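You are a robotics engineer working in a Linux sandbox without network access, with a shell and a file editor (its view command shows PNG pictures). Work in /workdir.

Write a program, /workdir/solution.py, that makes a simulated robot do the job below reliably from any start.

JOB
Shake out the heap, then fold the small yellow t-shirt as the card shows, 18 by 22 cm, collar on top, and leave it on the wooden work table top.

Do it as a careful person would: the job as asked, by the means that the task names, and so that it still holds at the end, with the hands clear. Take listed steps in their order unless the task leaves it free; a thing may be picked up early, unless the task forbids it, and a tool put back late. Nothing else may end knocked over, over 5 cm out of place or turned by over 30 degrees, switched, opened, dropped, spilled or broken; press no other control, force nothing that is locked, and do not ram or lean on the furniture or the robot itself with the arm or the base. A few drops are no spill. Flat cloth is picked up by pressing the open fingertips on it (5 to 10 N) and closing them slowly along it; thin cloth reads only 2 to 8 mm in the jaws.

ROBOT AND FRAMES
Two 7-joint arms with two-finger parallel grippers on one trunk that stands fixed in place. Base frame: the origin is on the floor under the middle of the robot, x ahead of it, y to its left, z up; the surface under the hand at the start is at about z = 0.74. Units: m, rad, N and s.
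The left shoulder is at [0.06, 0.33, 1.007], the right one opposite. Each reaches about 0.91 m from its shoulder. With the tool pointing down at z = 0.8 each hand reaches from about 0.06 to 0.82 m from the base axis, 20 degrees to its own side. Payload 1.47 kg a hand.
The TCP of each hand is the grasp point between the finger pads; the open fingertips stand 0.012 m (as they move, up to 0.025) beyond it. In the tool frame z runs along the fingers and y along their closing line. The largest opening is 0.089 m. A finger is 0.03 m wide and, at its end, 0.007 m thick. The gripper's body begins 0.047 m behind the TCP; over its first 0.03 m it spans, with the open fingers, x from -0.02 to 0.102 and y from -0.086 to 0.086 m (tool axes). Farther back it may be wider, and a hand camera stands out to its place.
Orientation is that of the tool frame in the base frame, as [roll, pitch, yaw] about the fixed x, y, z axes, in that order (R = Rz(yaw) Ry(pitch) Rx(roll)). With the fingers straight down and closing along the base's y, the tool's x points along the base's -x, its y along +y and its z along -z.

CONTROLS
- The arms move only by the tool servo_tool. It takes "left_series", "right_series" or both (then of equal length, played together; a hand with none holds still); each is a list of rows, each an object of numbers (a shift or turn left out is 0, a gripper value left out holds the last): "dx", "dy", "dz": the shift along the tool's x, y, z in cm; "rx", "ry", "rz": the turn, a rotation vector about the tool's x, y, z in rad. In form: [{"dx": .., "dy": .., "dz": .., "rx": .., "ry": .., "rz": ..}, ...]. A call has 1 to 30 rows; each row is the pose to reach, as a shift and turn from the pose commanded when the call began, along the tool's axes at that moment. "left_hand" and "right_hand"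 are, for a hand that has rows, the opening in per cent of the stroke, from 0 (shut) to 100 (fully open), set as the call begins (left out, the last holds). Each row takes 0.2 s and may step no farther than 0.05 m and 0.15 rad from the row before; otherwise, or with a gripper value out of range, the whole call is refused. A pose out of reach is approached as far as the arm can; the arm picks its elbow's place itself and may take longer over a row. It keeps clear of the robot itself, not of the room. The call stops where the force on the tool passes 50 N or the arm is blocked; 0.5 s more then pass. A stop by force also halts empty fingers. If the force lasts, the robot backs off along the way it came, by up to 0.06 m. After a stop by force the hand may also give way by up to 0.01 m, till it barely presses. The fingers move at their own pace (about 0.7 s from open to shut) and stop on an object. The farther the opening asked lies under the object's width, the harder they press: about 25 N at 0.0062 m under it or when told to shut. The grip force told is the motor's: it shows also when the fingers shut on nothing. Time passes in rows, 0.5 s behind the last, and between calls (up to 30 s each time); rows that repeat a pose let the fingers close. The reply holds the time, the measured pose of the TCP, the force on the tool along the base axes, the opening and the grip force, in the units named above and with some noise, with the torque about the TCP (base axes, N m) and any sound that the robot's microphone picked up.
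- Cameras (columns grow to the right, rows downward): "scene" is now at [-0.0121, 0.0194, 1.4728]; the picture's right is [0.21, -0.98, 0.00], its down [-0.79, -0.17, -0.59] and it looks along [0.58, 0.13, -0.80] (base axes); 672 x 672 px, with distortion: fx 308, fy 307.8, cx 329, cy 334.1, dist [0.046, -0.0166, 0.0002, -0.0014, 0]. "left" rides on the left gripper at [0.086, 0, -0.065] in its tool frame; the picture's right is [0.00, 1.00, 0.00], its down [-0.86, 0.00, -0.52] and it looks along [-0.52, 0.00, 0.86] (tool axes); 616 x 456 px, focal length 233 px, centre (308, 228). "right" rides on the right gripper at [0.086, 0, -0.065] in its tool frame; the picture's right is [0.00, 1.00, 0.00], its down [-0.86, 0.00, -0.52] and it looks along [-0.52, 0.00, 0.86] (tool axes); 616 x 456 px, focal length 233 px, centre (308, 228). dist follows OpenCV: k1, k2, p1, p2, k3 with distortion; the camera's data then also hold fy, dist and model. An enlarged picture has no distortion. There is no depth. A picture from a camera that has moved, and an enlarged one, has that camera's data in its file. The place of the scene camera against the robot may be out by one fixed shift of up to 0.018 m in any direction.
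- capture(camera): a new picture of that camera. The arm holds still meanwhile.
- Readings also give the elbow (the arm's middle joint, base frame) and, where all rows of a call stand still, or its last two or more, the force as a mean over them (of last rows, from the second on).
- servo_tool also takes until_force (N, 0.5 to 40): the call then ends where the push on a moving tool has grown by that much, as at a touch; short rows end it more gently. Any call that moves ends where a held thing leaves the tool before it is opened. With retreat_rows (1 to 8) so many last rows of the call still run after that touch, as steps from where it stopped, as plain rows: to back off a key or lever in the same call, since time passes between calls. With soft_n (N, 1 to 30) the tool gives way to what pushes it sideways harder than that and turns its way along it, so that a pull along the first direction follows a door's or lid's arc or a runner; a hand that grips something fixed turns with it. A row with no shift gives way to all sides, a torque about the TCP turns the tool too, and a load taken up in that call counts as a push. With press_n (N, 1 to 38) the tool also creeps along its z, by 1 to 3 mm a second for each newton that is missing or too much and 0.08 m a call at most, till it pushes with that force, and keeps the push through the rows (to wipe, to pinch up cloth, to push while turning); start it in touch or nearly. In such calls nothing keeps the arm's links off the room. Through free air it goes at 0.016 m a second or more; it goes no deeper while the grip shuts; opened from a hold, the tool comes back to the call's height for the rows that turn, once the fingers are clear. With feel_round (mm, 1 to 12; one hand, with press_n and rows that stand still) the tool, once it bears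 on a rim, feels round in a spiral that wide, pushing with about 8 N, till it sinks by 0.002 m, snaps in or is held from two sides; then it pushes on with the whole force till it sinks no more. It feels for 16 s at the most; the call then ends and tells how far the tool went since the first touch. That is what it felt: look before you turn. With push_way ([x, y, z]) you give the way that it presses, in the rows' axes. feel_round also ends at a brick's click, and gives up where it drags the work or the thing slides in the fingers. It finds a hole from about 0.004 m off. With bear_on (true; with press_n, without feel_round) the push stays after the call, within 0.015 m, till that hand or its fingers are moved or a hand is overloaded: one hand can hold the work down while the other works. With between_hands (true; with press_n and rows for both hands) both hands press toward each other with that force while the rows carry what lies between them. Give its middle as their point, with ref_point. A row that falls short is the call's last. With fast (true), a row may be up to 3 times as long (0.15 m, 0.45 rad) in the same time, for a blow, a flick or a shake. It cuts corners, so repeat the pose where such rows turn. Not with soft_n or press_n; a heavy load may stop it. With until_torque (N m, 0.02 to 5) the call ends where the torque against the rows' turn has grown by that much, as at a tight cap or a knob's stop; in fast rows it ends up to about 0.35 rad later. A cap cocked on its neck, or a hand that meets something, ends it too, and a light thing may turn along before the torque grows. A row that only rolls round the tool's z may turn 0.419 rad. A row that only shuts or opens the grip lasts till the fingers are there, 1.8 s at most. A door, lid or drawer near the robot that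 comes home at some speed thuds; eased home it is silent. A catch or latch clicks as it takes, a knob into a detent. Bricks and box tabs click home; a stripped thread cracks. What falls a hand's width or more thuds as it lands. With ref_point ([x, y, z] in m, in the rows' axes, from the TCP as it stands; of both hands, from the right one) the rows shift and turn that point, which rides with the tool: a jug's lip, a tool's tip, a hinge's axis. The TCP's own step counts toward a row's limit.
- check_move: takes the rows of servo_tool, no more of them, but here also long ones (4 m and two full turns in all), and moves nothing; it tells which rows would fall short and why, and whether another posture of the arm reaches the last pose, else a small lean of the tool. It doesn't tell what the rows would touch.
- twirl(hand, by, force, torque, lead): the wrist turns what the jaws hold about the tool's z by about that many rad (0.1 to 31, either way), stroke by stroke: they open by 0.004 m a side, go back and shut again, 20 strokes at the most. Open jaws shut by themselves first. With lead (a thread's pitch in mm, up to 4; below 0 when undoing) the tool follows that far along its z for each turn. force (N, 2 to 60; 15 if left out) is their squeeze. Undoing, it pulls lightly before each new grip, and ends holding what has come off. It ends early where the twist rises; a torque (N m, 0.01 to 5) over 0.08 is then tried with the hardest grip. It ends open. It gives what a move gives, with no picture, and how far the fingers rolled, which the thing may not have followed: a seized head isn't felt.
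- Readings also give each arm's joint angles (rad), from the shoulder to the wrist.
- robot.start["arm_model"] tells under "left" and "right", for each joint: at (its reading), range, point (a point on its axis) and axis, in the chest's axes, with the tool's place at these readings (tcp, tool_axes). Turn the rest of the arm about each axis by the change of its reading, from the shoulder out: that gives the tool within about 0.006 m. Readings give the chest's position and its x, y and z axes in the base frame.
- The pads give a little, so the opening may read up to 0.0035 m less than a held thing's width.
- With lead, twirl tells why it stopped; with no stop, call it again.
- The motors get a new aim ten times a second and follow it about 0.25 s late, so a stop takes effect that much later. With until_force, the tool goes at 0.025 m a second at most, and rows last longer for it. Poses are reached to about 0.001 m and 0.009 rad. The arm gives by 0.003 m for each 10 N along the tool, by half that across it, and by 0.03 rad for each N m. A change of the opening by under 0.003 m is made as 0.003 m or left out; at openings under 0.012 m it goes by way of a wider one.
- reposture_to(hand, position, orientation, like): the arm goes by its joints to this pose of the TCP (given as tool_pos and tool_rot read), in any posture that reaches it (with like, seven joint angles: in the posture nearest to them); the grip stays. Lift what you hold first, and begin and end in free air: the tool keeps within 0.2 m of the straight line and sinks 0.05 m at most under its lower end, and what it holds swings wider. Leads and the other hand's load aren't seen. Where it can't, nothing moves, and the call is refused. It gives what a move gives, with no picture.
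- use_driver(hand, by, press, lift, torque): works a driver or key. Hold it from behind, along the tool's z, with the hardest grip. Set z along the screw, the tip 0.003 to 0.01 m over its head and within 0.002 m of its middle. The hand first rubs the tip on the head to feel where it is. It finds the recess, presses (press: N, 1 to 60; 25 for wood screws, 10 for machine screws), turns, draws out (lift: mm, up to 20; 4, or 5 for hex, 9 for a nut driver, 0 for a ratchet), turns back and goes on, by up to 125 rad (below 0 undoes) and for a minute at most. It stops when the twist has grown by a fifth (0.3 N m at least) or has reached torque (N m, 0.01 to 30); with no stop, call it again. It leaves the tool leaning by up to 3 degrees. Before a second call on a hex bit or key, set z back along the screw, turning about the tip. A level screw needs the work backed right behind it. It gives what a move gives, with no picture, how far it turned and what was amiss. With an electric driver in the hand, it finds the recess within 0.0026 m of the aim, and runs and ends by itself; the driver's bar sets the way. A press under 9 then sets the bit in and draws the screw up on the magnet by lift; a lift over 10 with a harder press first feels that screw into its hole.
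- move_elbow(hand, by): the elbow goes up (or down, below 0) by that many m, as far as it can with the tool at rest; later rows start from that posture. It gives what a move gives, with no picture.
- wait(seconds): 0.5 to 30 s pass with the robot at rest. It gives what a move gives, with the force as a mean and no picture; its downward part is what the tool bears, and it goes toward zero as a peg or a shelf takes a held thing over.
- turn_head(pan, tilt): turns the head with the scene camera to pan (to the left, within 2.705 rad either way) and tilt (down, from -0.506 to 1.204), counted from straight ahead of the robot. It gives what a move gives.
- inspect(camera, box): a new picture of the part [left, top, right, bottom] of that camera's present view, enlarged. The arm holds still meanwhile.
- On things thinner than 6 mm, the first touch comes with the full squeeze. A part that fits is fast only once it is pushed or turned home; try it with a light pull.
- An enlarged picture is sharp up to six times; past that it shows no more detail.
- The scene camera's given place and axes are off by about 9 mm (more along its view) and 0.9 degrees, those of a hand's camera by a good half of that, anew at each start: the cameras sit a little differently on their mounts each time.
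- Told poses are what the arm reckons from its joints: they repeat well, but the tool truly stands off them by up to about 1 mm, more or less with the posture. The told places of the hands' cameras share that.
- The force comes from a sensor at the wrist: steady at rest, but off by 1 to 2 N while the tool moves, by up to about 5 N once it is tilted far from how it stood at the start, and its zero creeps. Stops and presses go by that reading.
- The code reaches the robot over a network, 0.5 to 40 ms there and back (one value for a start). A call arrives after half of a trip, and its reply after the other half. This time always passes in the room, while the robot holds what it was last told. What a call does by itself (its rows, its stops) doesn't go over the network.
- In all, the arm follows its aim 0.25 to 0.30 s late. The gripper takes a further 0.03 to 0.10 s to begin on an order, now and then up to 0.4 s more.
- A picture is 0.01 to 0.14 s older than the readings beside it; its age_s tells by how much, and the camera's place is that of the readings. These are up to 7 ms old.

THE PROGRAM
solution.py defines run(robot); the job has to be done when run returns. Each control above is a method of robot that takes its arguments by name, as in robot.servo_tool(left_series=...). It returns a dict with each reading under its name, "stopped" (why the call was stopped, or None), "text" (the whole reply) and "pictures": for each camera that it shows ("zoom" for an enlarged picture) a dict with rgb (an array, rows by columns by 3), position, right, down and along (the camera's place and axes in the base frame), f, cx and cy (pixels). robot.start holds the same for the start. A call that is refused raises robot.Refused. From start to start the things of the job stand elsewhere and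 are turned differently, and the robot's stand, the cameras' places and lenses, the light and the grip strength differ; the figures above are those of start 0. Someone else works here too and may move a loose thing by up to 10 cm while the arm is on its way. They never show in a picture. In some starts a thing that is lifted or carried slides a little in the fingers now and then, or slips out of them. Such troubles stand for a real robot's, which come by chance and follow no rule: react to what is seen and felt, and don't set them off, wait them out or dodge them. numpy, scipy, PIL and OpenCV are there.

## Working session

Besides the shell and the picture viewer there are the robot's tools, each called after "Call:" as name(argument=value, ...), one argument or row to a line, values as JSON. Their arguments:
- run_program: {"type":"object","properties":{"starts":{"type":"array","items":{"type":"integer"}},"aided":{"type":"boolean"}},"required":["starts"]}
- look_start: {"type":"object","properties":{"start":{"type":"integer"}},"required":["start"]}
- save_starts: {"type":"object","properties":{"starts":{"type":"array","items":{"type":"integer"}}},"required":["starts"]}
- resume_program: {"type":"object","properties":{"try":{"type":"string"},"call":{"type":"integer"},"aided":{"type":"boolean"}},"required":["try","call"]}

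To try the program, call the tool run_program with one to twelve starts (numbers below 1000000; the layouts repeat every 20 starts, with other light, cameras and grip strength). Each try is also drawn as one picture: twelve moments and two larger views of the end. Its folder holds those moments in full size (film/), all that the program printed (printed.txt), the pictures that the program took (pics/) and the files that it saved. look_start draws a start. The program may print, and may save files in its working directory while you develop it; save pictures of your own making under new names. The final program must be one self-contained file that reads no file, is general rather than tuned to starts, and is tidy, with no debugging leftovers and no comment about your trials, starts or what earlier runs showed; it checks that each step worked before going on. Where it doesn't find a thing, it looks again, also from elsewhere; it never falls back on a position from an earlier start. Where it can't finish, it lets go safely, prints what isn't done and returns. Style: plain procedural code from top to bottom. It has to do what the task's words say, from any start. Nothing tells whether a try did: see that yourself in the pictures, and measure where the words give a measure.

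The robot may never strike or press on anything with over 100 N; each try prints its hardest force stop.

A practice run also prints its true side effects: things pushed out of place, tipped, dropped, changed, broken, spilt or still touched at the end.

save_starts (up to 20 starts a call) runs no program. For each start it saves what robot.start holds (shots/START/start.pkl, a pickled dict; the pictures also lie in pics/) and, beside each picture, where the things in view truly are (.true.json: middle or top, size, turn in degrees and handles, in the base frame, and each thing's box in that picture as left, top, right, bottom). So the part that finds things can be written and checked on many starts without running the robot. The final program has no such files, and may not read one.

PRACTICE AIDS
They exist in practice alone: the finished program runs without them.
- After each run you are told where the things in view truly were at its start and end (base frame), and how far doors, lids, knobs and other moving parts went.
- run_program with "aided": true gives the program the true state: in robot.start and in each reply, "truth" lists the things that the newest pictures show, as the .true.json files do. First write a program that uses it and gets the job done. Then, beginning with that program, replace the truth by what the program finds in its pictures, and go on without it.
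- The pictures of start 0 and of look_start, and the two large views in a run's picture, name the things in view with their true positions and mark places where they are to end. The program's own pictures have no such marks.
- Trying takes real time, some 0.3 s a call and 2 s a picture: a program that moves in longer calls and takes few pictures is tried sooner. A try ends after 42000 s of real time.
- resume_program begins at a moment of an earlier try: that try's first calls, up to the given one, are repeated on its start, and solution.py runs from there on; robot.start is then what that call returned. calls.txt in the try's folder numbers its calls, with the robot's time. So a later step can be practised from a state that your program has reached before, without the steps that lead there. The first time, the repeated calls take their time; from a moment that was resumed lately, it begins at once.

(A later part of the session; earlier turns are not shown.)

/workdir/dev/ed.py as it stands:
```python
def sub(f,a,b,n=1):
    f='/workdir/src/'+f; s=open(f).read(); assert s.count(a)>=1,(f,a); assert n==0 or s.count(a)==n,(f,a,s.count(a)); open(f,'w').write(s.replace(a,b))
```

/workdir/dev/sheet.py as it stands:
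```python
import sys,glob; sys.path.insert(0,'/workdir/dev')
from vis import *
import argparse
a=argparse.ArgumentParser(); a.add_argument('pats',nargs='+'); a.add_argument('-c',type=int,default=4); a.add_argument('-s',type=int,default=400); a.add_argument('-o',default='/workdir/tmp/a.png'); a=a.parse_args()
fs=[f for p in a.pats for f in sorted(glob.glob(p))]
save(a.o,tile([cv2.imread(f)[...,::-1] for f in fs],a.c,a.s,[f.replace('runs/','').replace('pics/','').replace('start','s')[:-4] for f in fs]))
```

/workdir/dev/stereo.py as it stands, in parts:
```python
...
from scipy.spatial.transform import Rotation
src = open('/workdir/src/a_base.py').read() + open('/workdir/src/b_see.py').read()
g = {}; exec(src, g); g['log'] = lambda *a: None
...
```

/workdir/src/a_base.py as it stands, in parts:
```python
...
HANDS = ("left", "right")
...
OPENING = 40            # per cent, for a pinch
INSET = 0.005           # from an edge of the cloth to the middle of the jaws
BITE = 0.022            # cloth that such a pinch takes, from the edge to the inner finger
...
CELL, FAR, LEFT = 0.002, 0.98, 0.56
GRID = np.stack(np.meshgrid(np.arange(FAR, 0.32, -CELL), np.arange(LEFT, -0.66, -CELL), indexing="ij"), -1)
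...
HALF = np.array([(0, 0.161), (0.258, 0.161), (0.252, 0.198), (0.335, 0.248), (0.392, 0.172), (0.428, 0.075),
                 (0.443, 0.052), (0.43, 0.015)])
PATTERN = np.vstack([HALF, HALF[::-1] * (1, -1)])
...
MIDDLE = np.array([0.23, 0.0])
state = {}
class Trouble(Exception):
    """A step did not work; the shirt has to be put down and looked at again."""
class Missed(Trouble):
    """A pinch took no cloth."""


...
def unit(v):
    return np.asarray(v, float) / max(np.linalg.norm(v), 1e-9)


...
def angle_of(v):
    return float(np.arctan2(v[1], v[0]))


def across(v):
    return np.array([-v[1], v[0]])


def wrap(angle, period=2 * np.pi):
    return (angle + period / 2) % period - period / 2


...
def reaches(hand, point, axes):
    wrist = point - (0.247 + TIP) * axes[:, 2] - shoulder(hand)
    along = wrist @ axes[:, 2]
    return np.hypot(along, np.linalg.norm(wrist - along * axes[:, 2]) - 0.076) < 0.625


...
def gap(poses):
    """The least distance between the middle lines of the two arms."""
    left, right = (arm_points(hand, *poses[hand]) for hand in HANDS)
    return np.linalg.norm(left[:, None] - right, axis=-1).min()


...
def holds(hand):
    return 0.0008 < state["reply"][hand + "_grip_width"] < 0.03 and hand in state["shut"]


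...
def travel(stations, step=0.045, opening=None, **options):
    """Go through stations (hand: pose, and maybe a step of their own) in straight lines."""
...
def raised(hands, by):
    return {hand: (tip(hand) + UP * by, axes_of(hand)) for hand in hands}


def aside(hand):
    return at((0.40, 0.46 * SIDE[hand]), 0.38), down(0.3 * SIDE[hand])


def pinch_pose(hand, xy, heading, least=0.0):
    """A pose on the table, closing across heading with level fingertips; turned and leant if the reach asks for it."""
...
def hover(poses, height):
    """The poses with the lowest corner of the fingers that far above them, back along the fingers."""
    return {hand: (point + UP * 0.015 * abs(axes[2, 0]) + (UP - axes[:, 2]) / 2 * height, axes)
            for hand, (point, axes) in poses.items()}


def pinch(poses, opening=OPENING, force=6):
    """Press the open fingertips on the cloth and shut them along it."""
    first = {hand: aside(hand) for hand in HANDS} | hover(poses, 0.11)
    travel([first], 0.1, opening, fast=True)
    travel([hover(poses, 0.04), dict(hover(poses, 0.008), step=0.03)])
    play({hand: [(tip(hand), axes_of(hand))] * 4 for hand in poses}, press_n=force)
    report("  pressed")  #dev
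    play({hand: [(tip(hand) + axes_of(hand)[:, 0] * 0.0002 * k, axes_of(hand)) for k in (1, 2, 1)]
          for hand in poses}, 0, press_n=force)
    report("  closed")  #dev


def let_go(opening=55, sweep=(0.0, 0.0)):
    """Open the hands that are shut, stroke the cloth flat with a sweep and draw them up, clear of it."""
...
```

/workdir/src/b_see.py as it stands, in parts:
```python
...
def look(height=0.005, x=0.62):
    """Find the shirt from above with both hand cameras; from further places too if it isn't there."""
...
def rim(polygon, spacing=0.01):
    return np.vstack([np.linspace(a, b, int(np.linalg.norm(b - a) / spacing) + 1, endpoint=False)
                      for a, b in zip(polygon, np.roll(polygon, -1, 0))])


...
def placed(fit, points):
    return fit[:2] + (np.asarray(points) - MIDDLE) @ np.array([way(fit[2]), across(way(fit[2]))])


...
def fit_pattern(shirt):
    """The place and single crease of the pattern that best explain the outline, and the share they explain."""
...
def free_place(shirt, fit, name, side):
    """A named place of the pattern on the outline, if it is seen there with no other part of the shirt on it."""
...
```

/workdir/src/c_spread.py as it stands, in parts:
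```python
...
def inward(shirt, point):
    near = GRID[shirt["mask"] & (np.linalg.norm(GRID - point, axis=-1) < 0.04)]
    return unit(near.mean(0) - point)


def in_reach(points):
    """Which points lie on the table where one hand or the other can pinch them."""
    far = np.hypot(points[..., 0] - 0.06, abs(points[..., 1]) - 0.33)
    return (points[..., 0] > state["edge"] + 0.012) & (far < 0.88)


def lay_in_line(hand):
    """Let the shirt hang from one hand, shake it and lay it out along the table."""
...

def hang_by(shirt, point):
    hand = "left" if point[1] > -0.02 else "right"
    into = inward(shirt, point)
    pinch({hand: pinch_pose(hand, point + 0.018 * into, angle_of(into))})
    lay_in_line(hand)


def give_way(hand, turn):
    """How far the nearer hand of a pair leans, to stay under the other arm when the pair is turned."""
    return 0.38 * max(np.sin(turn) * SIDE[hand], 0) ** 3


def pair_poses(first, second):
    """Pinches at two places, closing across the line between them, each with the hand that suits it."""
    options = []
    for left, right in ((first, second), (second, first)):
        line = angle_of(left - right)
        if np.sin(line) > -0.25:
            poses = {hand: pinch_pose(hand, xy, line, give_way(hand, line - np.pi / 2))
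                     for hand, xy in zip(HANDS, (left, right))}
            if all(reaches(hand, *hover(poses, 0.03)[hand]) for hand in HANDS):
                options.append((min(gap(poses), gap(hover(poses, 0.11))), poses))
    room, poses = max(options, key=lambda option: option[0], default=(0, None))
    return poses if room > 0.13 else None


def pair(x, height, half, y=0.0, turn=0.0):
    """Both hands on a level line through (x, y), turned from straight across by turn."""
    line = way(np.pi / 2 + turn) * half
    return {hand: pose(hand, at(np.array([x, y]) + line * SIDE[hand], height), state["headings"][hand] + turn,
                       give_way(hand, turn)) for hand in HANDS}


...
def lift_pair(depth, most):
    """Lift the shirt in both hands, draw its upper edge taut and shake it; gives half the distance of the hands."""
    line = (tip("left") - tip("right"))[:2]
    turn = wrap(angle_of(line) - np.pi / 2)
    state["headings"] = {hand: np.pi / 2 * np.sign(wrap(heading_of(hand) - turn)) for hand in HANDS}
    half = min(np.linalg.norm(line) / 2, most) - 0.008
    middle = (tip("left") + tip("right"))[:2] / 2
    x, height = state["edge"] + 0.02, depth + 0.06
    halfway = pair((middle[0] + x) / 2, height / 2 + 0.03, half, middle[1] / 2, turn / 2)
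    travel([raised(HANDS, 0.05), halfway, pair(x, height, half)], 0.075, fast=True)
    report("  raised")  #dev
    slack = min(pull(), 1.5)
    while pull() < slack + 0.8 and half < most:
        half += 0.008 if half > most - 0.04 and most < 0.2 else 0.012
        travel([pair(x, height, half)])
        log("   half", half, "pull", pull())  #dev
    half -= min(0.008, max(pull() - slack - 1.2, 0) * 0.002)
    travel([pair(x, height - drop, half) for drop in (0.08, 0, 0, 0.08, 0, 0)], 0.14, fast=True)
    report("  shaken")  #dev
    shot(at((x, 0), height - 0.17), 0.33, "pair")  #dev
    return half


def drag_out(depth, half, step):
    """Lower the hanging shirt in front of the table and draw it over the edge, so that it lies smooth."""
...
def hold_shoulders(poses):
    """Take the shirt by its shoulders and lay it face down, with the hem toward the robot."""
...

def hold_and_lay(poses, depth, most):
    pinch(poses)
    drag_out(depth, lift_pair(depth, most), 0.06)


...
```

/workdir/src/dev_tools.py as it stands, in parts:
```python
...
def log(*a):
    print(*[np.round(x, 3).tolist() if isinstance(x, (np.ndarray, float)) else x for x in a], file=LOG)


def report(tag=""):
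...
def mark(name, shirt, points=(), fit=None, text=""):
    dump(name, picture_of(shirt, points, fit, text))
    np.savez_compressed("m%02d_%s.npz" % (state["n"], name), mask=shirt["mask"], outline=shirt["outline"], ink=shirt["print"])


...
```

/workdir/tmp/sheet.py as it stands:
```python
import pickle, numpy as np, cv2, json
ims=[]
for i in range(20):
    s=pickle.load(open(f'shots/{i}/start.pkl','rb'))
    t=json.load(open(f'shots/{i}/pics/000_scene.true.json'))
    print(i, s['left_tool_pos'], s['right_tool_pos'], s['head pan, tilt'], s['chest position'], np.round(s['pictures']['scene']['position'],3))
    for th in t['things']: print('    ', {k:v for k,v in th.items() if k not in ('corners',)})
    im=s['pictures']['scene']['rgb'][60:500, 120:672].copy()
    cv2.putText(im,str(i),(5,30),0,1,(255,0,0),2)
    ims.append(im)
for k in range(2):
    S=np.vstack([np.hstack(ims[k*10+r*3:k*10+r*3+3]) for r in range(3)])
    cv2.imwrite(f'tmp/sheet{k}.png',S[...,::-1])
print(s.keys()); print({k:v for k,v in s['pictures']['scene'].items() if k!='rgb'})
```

View /workdir/tmp/a.png

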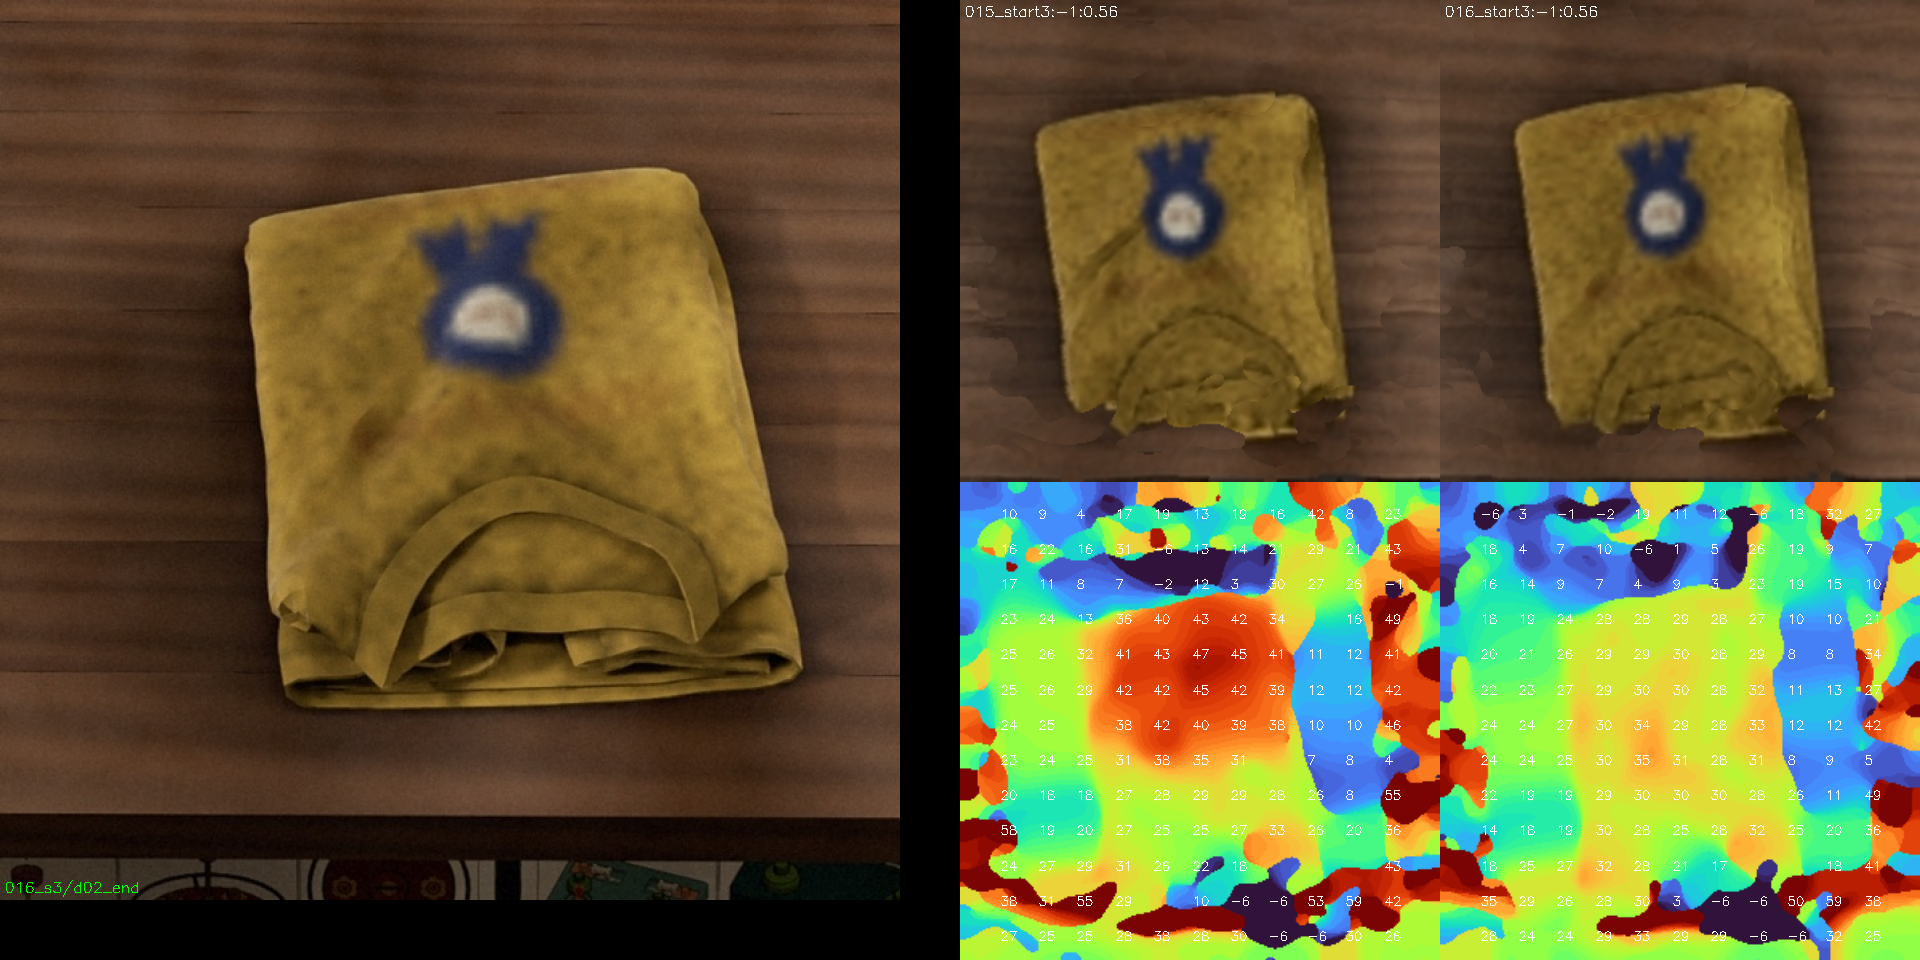

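```bash
cd /workdir; ls runs/008_start*/d*.jpg | wc -l; python3 dev/sheet.py 'runs/008_start0/d*.jpg' 'runs/008_start1/d*.jpg' -c 6 -s 320; cp tmp/a.png tmp/b.png; python3 dev/sheet.py 'runs/008_start2/d*.jpg' 'runs/008_start4/d*.jpg' -c 6 -s 320; for s in 0 1 2 4; do echo == $s; grep "^==\|closed\|half\|TROUBLE" runs/008_start$s/log.txt | cut -c1-150 | grep -v "   half" ; done
```

```text
47
== 0
== ['heap'] 0.416 [0.652, 0.196, 2.185, 4.712, -0.0] [(np.float64(0.416), [2.19, 4.71, -0.0]), (np.float64(0.414), [2.35, 1.57, -0.0]), (np.float64(0.
  closed t 34.8 | l [0.646, 0.064, 0.744] F [1.1, 0.9, 6.0] w 0.0064 | r [0.4, -0.46, 1.119] F [0.0, -0.1, 0.0] w 0.0351
== ['heap', 'line'] 0.667 [0.607, -0.077, 1.587, 4.712, 0.0] [(np.float64(0.667), [1.59, 4.71, 0.0]), (np.float64(0.658), [1.84, 1.57, 0.0]), (np.floa
  closed t 59.9 | l [0.566, 0.103, 0.743] F [-0.1, -0.3, 6.1] w 0.0032 | r [0.401, -0.46, 1.119] F [0.2, 0.1, -0.3] w 0.0356
== ['heap', 'line', 'line'] 0.797 [0.425, -0.068, 1.901, 1.572, 0.001] [(np.float64(0.797), [1.9, 1.57, 0.0]), (np.float64(0.781), [3.99, 5.95, -0.0])
  closed t 84.4 | l [0.426, 0.128, 0.745] F [0.9, -0.5, 5.6] w 0.0036 | r [0.552, -0.279, 0.742] F [-1.3, 1.0, 6.7] w 0.0036
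== ['heap', 'line', 'line', 'corners'] 0.899 [0.804, 0.026, 4.993, 1.43, 0.002] [(np.float64(0.899), [4.99, 1.43, 0.0]), (np.float64(0.895), [4.72, 1.
  closed t 110.0 | l [0.612, 0.186, 0.742] F [-0.5, 0.5, 5.9] w 0.0032 | r [0.623, -0.099, 0.743] F [0.3, 0.3, 5.1] w 0.0032
== ['heap', 'line', 'line', 'corners', 'corners'] 0.912 [0.632, -0.022, 1.904, 4.225, 0.166] [(np.float64(0.912), [1.9, 4.23, 0.17]), (np.float64(0.91
  closed t 135.8 | l [0.723, 0.172, 0.742] F [-1.0, -1.1, 6.2] w 0.0028 | r [0.44, 0.091, 0.747] F [0.1, -1.9, 6.5] w 0.002
  closed t 161.3 | l [0.48, 0.034, 0.747] F [-0.4, -1.0, 4.8] w 0.002 | r [0.793, 0.031, 0.75] F [-0.1, -1.0, 6.0] w 0.0024
== ['heap', 'line', 'line', 'corners', 'corners', 'shoulders'] 0.96 [0.661, -0.003, -0.032, 1.797, 0.217] [(np.float64(0.96), [-0.03, 1.8, 0.22]), (np
== 1
== ['heap'] 0.372 [0.661, 0.22, 2.165, 4.712, 0.0] [(np.float64(0.372), [2.16, 4.71, 0.0]), (np.float64(0.369), [5.55, 1.57, -0.0]), (np.float64(0.367
  closed t 31.8 | l [0.521, 0.248, 0.744] F [-0.2, -0.6, 5.2] w 0.004 | r [0.399, -0.46, 1.12] F [0.0, -0.1, 0.4] w 0.036
== ['heap', 'line'] 0.663 [0.48, -0.153, 1.935, 1.578, 0.002] [(np.float64(0.663), [1.93, 1.58, 0.0]), (np.float64(0.654), [1.69, 4.71, 0.0]), (np.flo
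  closed t 54.0 | l [0.566, 0.038, 0.744] F [-1.0, 0.6, 6.0] w 0.004 | r [0.4, -0.46, 1.122] F [-0.1, 0.4, 0.2] w 0.036
== ['heap', 'line', 'line'] 0.712 [0.648, -0.074, 1.304, 4.711, 0.0] [(np.float64(0.712), [1.3, 4.71, 0.0]), (np.float64(0.695), [3.14, 2.89, 0.01]), 
  closed t 75.6 | l [0.587, 0.119, 0.745] F [0.2, 0.8, 6.4] w 0.0045 | r [0.559, -0.284, 0.745] F [1.1, -0.2, 5.7] w 0.0067
== ['heap', 'line', 'line', 'corners'] 0.656 [0.809, 0.013, 1.77, 4.684, 0.004] [(np.float64(0.656), [1.77, 4.68, 0.0]), (np.float64(0.64), [5.86, 0.3
  closed t 100.4 | l [0.612, 0.014, 0.743] F [0.7, 0.0, 6.3] w 0.0032 | r [0.399, -0.46, 1.121] F [-0.2, 0.1, 0.0] w 0.036
== ['heap', 'line', 'line', 'corners', 'line'] 0.687 [0.662, -0.095, 1.383, 4.712, -0.0] [(np.float64(0.687), [1.38, 4.71, -0.0]), (np.float64(0.675),
  closed t 120.0 | l [0.619, 0.091, 0.743] F [0.2, -0.2, 6.7] w 0.0035 | r [0.401, -0.46, 1.121] F [-0.3, 0.1, -0.1] w 0.036
== ['heap', 'line', 'line', 'corners', 'line', 'line'] 0.705 [0.646, -0.074, 5.803, 0.265, -0.006] [(np.float64(0.705), [5.8, 0.26, -0.01]), (np.float
  closed t 145.7 | l [0.516, 0.135, 0.742] F [0.6, -0.3, 4.7] w 0.0032 | r [0.565, -0.278, 0.745] F [-1.1, 0.9, 6.4] w 0.0067
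== ['heap', 'line', 'line', 'corners', 'line', 'line', 'corners'] 0.949 [0.733, -0.013, 3.927, 2.36, 0.052] [(np.float64(0.949), [3.93, 2.36, 0.05]), 
  closed t 169.9 | l [0.781, 0.219, 0.745] F [-0.9, -0.8, 6.5] w 0.0027 | r [0.515, 0.083, 0.746] F [1.2, -0.7, 5.8] w 0.0025
== 2
== ['heap'] 0.392 [0.661, 0.212, 2.107, 4.712, 0.0] [(np.float64(0.392), [2.11, 4.71, 0.0]), (np.float64(0.39), [5.48, 1.57, -0.0]), (np.float64(0.389
  closed t 29.8 | l [0.529, 0.245, 0.745] F [-1.1, -0.5, 5.7] w 0.0041 | r [0.401, -0.46, 1.121] F [0.0, -0.1, 0.1] w 0.0355
== ['heap', 'line'] 0.668 [0.486, -0.158, 1.944, 1.571, -0.0] [(np.float64(0.668), [1.94, 1.57, -0.0]), (np.float64(0.663), [1.82, 4.71, 0.0]), (np.fl
  closed t 50.4 | l [0.543, 0.029, 0.744] F [-0.1, 0.0, 6.0] w 0.0041 | r [0.399, -0.459, 1.12] F [0.2, 0.3, 0.1] w 0.0355
== ['heap', 'line', 'line'] 0.66 [0.631, -0.074, 1.741, 4.712, -0.0] [(np.float64(0.66), [1.74, 4.71, -0.0]), (np.float64(0.644), [5.04, 1.57, -0.0]),
  closed t 70.9 | l [0.524, 0.092, 0.742] F [0.5, -0.4, 6.3] w 0.0036 | r [0.554, -0.298, 0.745] F [1.6, 0.6, 5.5] w 0.0065
== ['heap', 'line', 'line', 'corners'] 0.566 [0.834, -0.029, 4.748, 1.571, 0.0] [(np.float64(0.566), [4.75, 1.57, 0.0]), (np.float64(0.566), [1.56, 4.
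  closed t 96.1 | l [0.715, -0.004, 0.749] F [0.4, 0.0, 6.0] w 0.0041 | r [0.401, -0.46, 1.12] F [-0.1, 0.2, -0.1] w 0.0353
== ['heap', 'line', 'line', 'corners', 'line'] 0.345 [0.657, -0.161, 1.921, 4.712, -0.0] [(np.float64(0.345), [1.92, 4.71, -0.0]), (np.float64(0.344),
  closed t 116.8 | l [0.4, 0.46, 1.122] F [0.3, -0.4, 0.0] w 0.0355 | r [0.588, -0.087, 0.748] F [-0.5, 0.6, 6.1] w 0.0055
== ['heap', 'line', 'line', 'corners', 'line', 'line'] 0.443 [0.466, 0.192, 4.402, 4.713, -0.0] [(np.float64(0.443), [4.4, 4.71, -0.0]), (np.float64(0
  closed t 138.8 | l [0.58, 0.023, 0.744] F [0.2, 0.0, 6.1] w 0.0041 | r [0.4, -0.459, 1.118] F [-0.2, 0.0, 0.1] w 0.036
== ['heap', 'line', 'line', 'corners', 'line', 'line', 'line'] 0.615 [0.608, -0.012, 1.783, 4.712, -0.0] [(np.float64(0.615), [1.78, 4.71, -0.0]), (np
  closed t 163.9 | l [0.531, 0.155, 0.745] F [-1.2, -0.7, 6.5] w 0.0067 | r [0.546, -0.283, 0.742] F [-1.2, -0.2, 5.6] w 0.0041
== 4
== ['heap'] 0.4 [0.64, 0.206, 2.272, 4.712, 0.0] [(np.float64(0.4), [2.3, 1.57, 0.0]), (np.float64(0.4), [2.27, 4.71, 0.0]), (np.float64(0.398), [5.28
  closed t 36.6 | l [0.644, 0.061, 0.745] F [0.6, 0.9, 6.3] w 0.0049 | r [0.4, -0.457, 1.12] F [0.0, 0.1, -0.2] w 0.036
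== ['heap', 'line'] 0.58 [0.445, -0.091, 1.991, 1.571, 0.0] [(np.float64(0.58), [1.99, 1.57, 0.0]), (np.float64(0.576), [1.82, 4.71, -0.0]), (np.float
  closed t 57.6 | l [0.526, 0.097, 0.744] F [-0.4, -0.9, 5.1] w 0.0056 | r [0.402, -0.462, 1.121] F [0.1, -0.2, 0.0] w 0.0357
== ['heap', 'line', 'line'] 0.571 [0.469, -0.164, 1.724, 1.57, 0.0] [(np.float64(0.571), [1.72, 1.57, 0.0]), (np.float64(0.562), [1.56, 4.71, 0.0]), (
  closed t 79.5 | l [0.535, 0.025, 0.746] F [-0.7, 0.0, 6.7] w 0.0084 | r [0.559, -0.301, 0.752] F [1.8, -0.3, 6.5] w 0.0063
== ['heap', 'line', 'line', 'corners'] 0.651 [0.822, 0.016, 4.541, 1.607, 0.004] [(np.float64(0.651), [4.54, 1.61, 0.0]), (np.float64(0.617), [2.98, 3
  closed t 103.2 | l [0.4, 0.459, 1.124] F [-0.1, -0.2, 0.0] w 0.0357 | r [0.588, -0.026, 0.743] F [-0.3, -0.8, 5.8] w 0.0032
== ['heap', 'line', 'line', 'corners', 'line'] 0.617 [0.624, 0.083, 4.704, 1.562, -0.003] [(np.float64(0.617), [4.7, 1.56, -0.0]), (np.float64(0.609),
  closed t 123.1 | l [0.56, 0.293, 0.745] F [1.3, -0.1, 5.8] w 0.0063 | r [0.577, -0.124, 0.744] F [-1.6, -0.4, 6.4] w 0.0053
== ['heap', 'line', 'line', 'corners', 'line', 'corners'] 0.785 [0.803, 0.003, 5.45, 0.833, -0.005] [(np.float64(0.785), [5.45, 0.83, -0.0]), (np.floa
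  closed t 148.5 | l [0.588, 0.006, 0.743] F [-0.1, -0.1, 6.3] w 0.0038 | r [0.403, -0.459, 1.12] F [-0.2, -0.5, -0.3] w 0.036
== ['heap', 'line', 'line', 'corners', 'line', 'corners', 'line'] 0.63 [0.494, -0.068, 1.592, 1.57, 0.0] [(np.float64(0.63), [1.59, 1.57, 0.0]), (np.f
  closed t 168.5 | l [0.596, 0.091, 0.742] F [-0.4, 0.2, 6.6] w 0.0032 | r [0.399, -0.46, 1.121] F [0.2, -0.4, -0.1] w 0.0357
```

View /workdir/tmp/b.png

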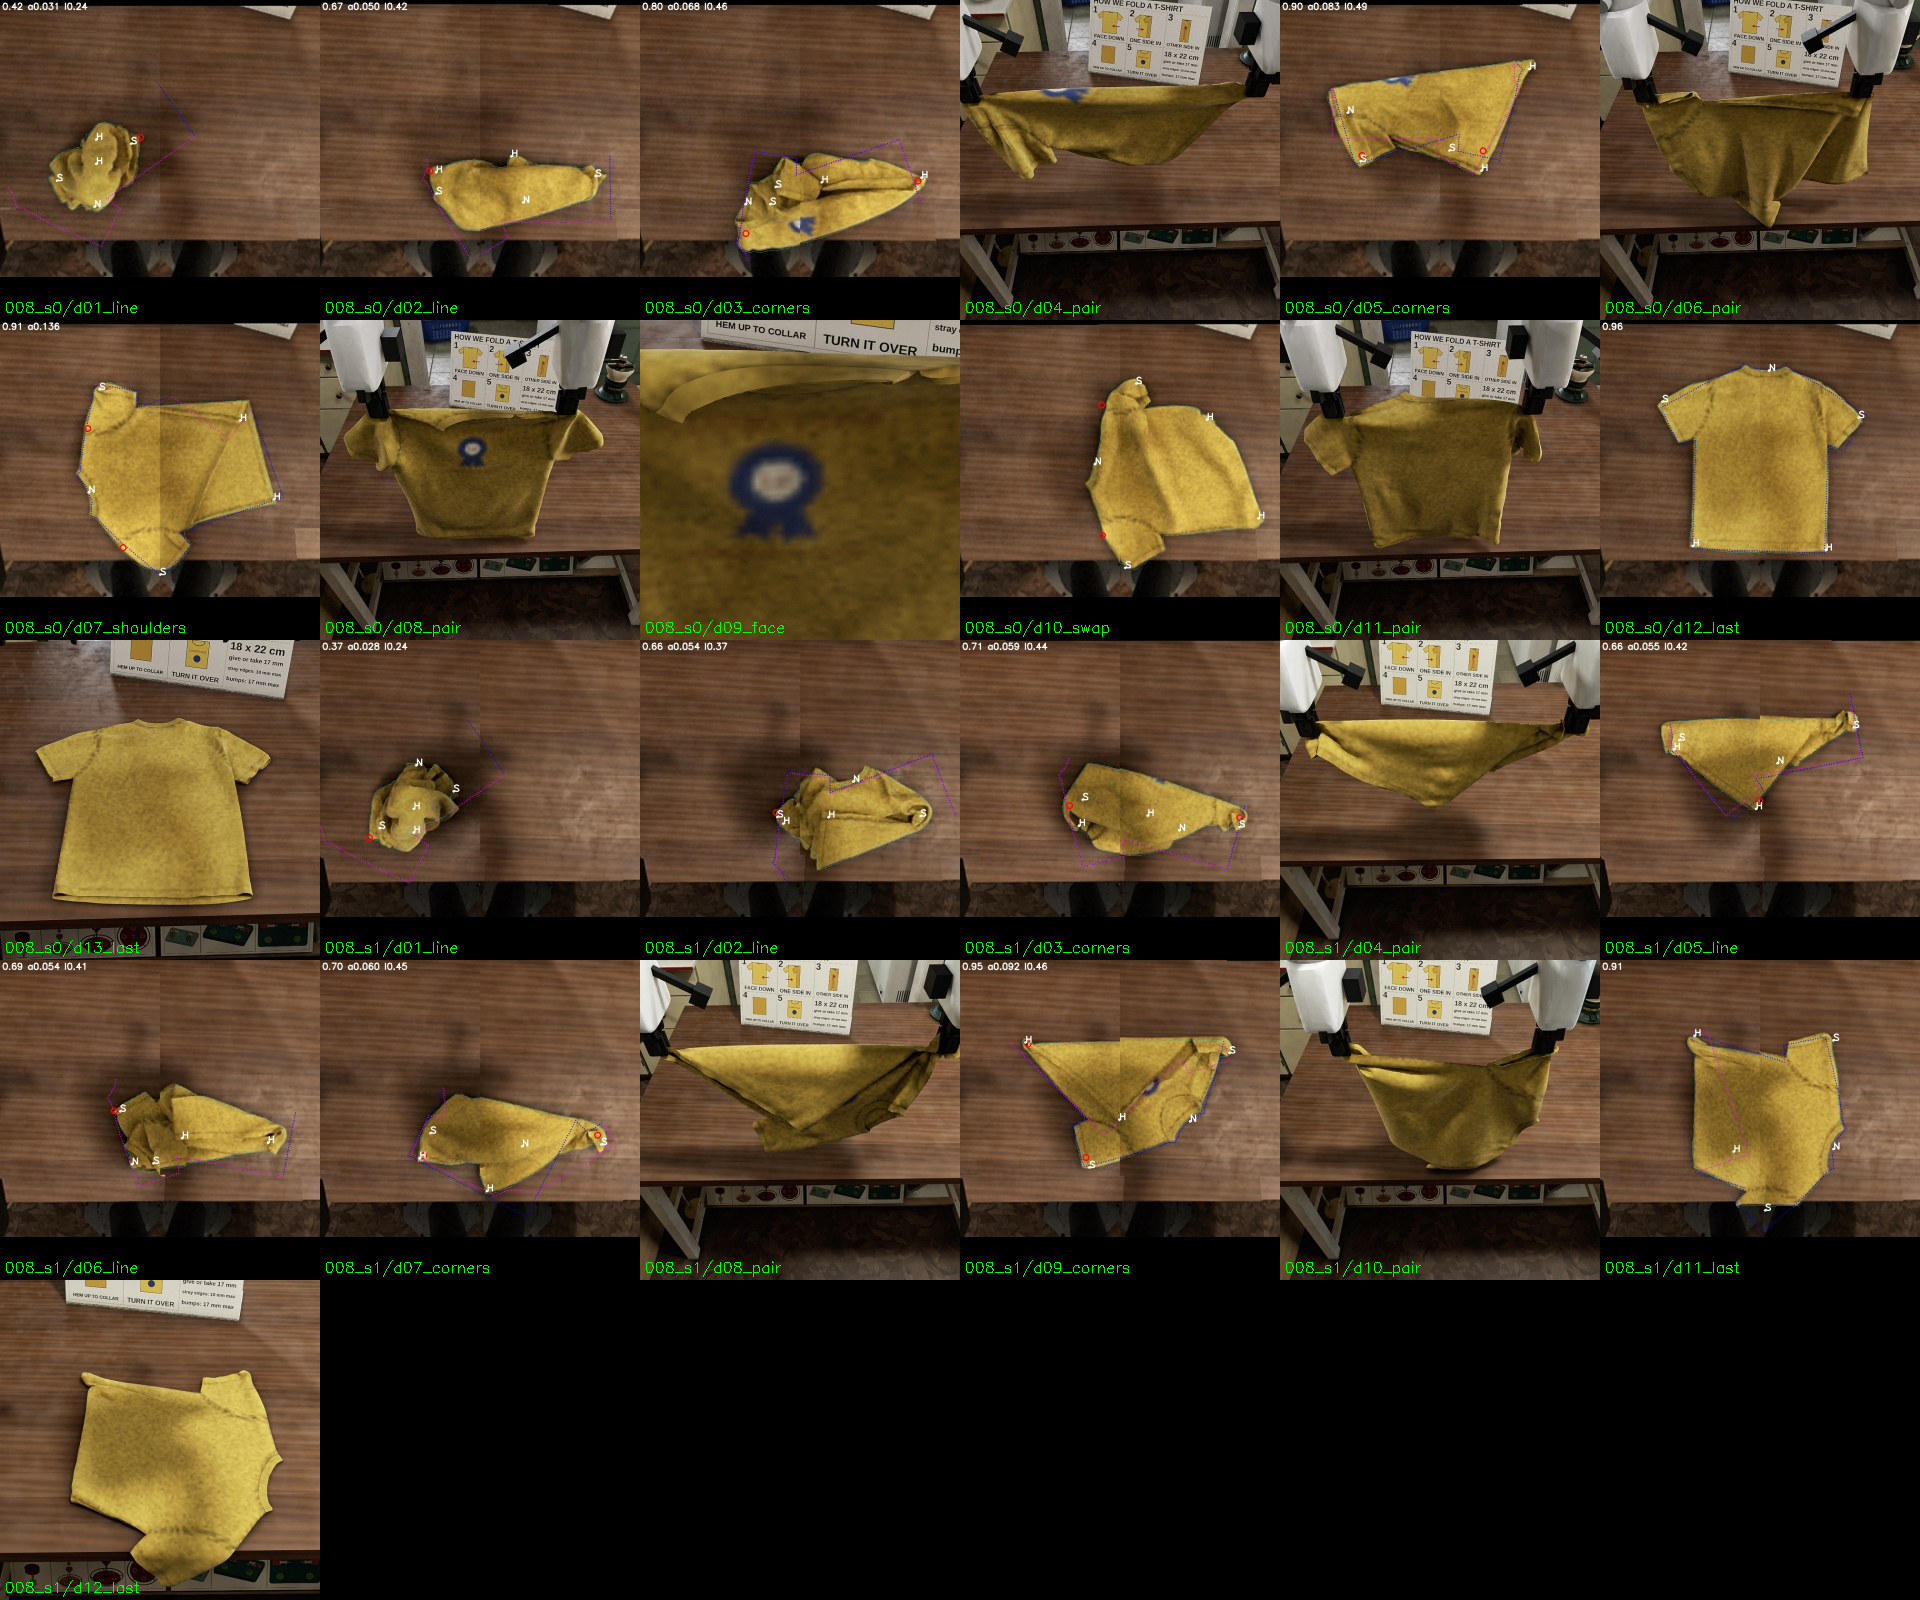

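View /workdir/tmp/a.png

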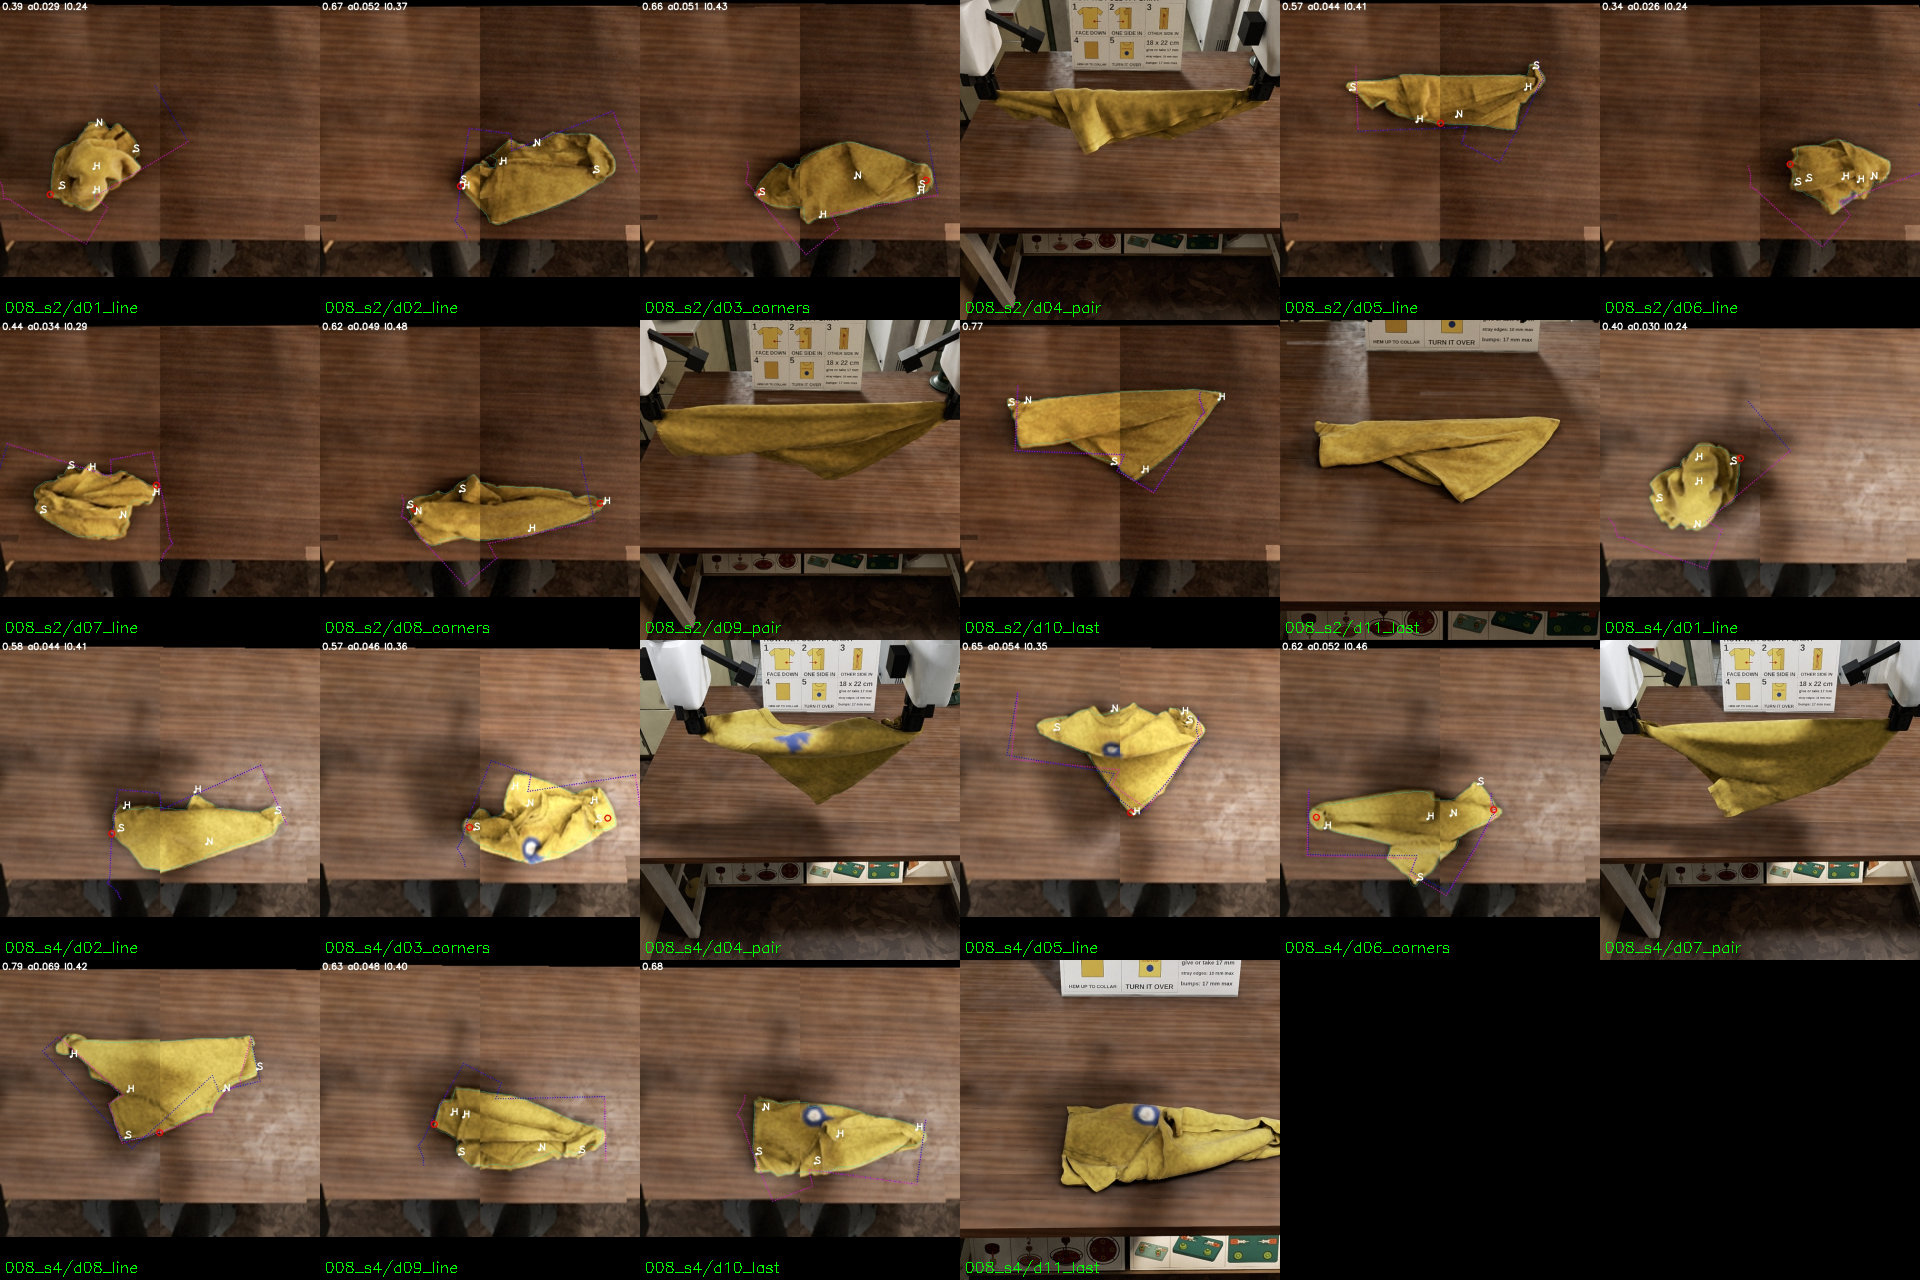

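```bash
cd /workdir; cp -r src src_v2; python3 - <<'E'
import sys; sys.path.insert(0,'dev')
from ed import sub

# ---------------- base
sub('a_base.py','''def pinch(poses, opening=OPENING, force=6):
    """Press the open fingertips on the cloth and shut them along it."""''','''def pinch(poses, opening=OPENING, force=6, thickness=0.0015):
    """Press the open fingertips on the cloth and shut them along it, on at least that thickness."""''')
sub('a_base.py','''    report("  closed")  #dev
''','''    report("  closed")  #dev
    if any(state["reply"][hand + "_grip_width"] < thickness for hand in poses):
        raise Missed("a pinch took too little cloth")
''')
sub('a_base.py','''    """A pinch took no cloth."""''','''    """A pinch did not take the cloth that it was meant to."""''')

# ---------------- spread
s=open('src/c_spread.py').read()
a=s.index('def pair_poses('); b=s.index('def pair(x')
s=s[:a]+'''def pair_poses(first, second, ordered=False):
    """Pinches at two places, closing across the line between them; if ordered, the left hand prefers the first."""
    options = []
    for left, right, bonus in ((first, second, ordered), (second, first, 0)):
        line = angle_of(left - right)
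        if np.sin(line) > -0.25:
            poses = {hand: pinch_pose(hand, xy, line, give_way(hand, line - np.pi / 2))
                     for hand, xy in zip(HANDS, (left, right))}
            room = min(gap(poses), gap(hover(poses, 0.11)))
            if room > 0.13 and all(reaches(hand, *hover(poses, 0.03)[hand]) for hand in HANDS):
                options.append((room + bonus, poses))
    return max(options, key=lambda option: option[0], default=(0, None))[1]


'''+s[b:]
a=s.index('def hold_and_lay(')
s=s[:a]+'''def hold_hem(poses):
    depth = HALF[:, 0].max() - BITE
    pinch(poses)
    drag_out(depth, lift_pair(depth, 0.165), 0.06)


def hold_corners(poses):
    """Take the shirt by any two corners and lay it out; the closer they are, the deeper it hangs."""
    pinch(poses)
    half = lift_pair(0.42, 0.275)
    drag_out(np.clip(0.79 - 2 * half, 0.33, 0.43), half, 0.06)


def edge_poses(shirt, fit, name, deeper):
    """Pinches on both shoulders or both hem corners, if they lie free."""
    points = [free_place(shirt, fit, name, side) for side in (1, -1)]
    if points[0] is None or points[1] is None or not in_reach(np.array(points)).all():
        return None
    line = unit(points[0] - points[1])
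    into = across(line) * np.sign(across(line) @ (placed(fit, MIDDLE) - points[0]))
    inset = 0.012 if name == "hem" else 0.0
    spots = []
    for point, side in zip(points, (1, -1)):
        offsets = shirt["outline"] - (point - line * side * inset)
        close = offsets[(abs(offsets @ line) < 0.003) & (abs(offsets @ into) < 0.03)] @ into
        spots.append(point - line * side * inset + into * (INSET + deeper + (close.min() if len(close) else 0)))
    return pair_poses(*spots[::-1 if shows_print(shirt) else 1], ordered=name == "shoulder")


def bluntness(shirt, points, radius):
    """The share of a disc round each point that is cloth: a quarter at a square corner, half on a straight edge."""
    cloth = GRID[::2, ::2][shirt["mask"][::2, ::2]]
    counts = [np.count_nonzero(np.linalg.norm(cloth - point, axis=1) < radius) for point in points]
    return np.array(counts) * (2 * CELL) ** 2 / (np.pi * radius ** 2)


def corners(shirt):
    """The ends that were last held, the more pointed first, and the corner that lies farthest from them."""
    points = shirt["outline"][in_reach(shirt["outline"])][::2]
    if len(points) == 0:
        raise Trouble("the shirt is out of reach")
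    middle = GRID[shirt["mask"]].mean(0)
    blunt = bluntness(shirt, points, 0.04)
    ends = [points[np.argmax((points - place) @ unit(place - middle) - 0.2 * blunt
                             - 2 * np.maximum(np.linalg.norm(points - place, axis=1) - 0.05, 0))]
            for place in state["held"]]
    if len(ends) == 2:
        ends = [ends[k] for k in np.argsort(bluntness(shirt, ends, 0.09))]
        depth = abs((points - ends[0]) @ across(unit(ends[1] - ends[0])))
    else:
        depth = np.linalg.norm(points - (ends[0] if ends else middle), axis=1)
    best = np.argmax(depth - 0.15 * blunt)
    return ends, points[best], depth[best]


def open_further(shirt, fit, share, done):
    """Do the one hold that promises most for the shirt as it lies, and name it."""
    deeper = 0.006 * done[-3:].count("miss")
    holds_made = [name for name in done if name != "miss"]
    area = shirt["mask"].sum() * CELL ** 2
    known = share > (0.92 if area < 0.1 else 0.87 if area < 0.12 else 0.82) and deeper < 0.015
    note = "%.2f a%.3f" % (share, area)  #dev
    if known and holds_made[-2:] != ["shoulders"] * 2 and (poses := edge_poses(shirt, fit, "shoulder", deeper)):
        mark("shoulders", shirt, [p[0] for p in poses.values()], fit, note)  #dev
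        hold_shoulders(poses)
        return "shoulders"
    if known and holds_made[-1] != "hem" and (poses := edge_poses(shirt, fit, "hem", deeper)):
        mark("hem", shirt, [p[0] for p in poses.values()], fit, note)  #dev
        hold_hem(poses)
        return "hem"
    ends, corner, depth = corners(shirt)
    note += " d%.2f" % depth  #dev
    stuck = holds_made[-4:] == ["corners"] * 4 or deeper > 0.015
    if not stuck and depth > (0.11 if len(ends) == 2 else 0.3):
        for end in ends:
            spots = [point + (0.016 + deeper) * inward(shirt, point) for point in (end, corner)]
            if np.linalg.norm(end - corner) > 0.2 and (poses := pair_poses(*spots)):
                mark("corners", shirt, [p[0] for p in poses.values()], fit, note)  #dev
                hold_corners(poses)
                return "corners"
    point = ends[0] if len(ends) == 2 and depth <= 0.11 else corner
    mark("line", shirt, [point], fit, note)  #dev
    hang_by(shirt, point, deeper)
    return "line"


def recover():
    """After a slip or a stop, lay down whatever a hand still holds."""
    holding = [hand for hand in HANDS if holds(hand)]
    empty = [hand for hand in HANDS if hand not in holding[:1]]
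    state["shut"], state["held"] = set(holding[:1]), []
    travel([raised(empty, 0.002), raised(empty, 0.004), raised(empty, 0.1)], opening=60)
    travel([{hand: aside(hand) for hand in empty}])
    if holding:
        lay_in_line(holding[0])


def lies_ready(shirt, fit):
    """Whether the shirt lies flat and face down before the robot, with its hem on the table's near side."""
    edge = rim(PATTERN)
    misfit = np.array([np.linalg.norm(shirt["outline"] - point, axis=1).min() for point in placed(fit, edge)])
    sleeves = (edge[:, 0] > 0.23) & (abs(edge[:, 1]) > 0.09)
    hem = placed(fit, [(0, HALF[0, 1]), (0, -HALF[0, 1])])[:, 0] - state["edge"]
    log("   ready?", misfit[~sleeves].max(), misfit[sleeves].max(), hem, wrap(fit[2]), fit[1], len(shirt["print"]))  #dev
    return (misfit[~sleeves].max() < 0.014 and misfit[sleeves].max() < 0.03 and not shows_print(shirt)
            and abs(wrap(fit[2])) < 0.15 and abs(fit[1]) < 0.06 and 0 < hem.min() and hem.max() < 0.07)


def spread():
    """Shake out the shirt and lay it flat, face down; gives it as seen, with a frame at the middle of its hem."""
    done = ["heap"]
    while state["reply"]["time"] < LAST_HOLD:
        try:
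            shirt = look()
            fit, share = fit_pattern(shirt)
            log("==", done, share, fit, time.strftime("%H:%M:%S"))  #dev
            if lies_ready(shirt, fit):
                return shirt, (placed(fit, (0, 0)), wrap(fit[2]))
            done.append(open_further(shirt, fit, share, done))
        except Missed:
            log("MISSED"); report("  missed")  #dev
            let_go()
            done.append("miss")
        except Lost:
            raise
        except Trouble as trouble:
            print("Putting the shirt down again:", trouble)
            log("TROUBLE", trouble); report("  trouble")  #dev
            recover()
            done.append("heap")
    raise Lost("the shirt could not be spread flat")
'''
s=s.replace('''def hang_by(shirt, point):''','''def hang_by(shirt, point, deeper):''').replace("point + 0.018 * into, angle_of(into)","point + (0.016 + deeper) * into, angle_of(into)")
s=s.replace('''    x, height = state["edge"] + 0.02, depth + 0.06''','''    x, height = state["edge"] + 0.05, depth + 0.06''')
open('src/c_spread.py','w').write(s)
E
grep -n "Trouble" src/*.py | grep -v "^src/x_" | cut -c1-150
```

```text
src/a_base.py:32:class Trouble(Exception):
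src/a_base.py:36:class Missed(Trouble):
src/a_base.py:145:    """Run the hands through lists of poses; raises Trouble at a stop or where the cloth is lost."""
src/a_base.py:160:            raise Trouble("a move was stopped: " + state["reply"]["stopped"])
src/a_base.py:162:            raise Missed("a pinch took no cloth") if opening == 0 else Trouble("a hand has lost the cloth")
src/b_see.py:121:    raise Trouble("the shirt is not to be seen on the table")
src/c_spread.py:21:        raise Trouble("the hand cameras do not show the fingers clearly")
src/c_spread.py:33:        raise Trouble("the table top was not felt")
src/c_spread.py:151:        raise Trouble("the shoulders are not where they were laid")
src/c_spread.py:207:        raise Trouble("the shirt is out of reach")
src/c_spread.py:292:        except Trouble as trouble:
src/d_fold.py:19:        raise Trouble("an edge of the shirt is not where it should be")
src/d_fold.py:119:        raise Trouble("the collar is not to be seen")
src/d_fold.py:125:        raise Trouble("the collar is not where it should be")
src/d_fold.py:159:    raise Trouble("the shirt could not be pinched")
src/d_fold.py:166:        raise Trouble(fault)
src/dev_tools.py:67:    except Trouble:
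```

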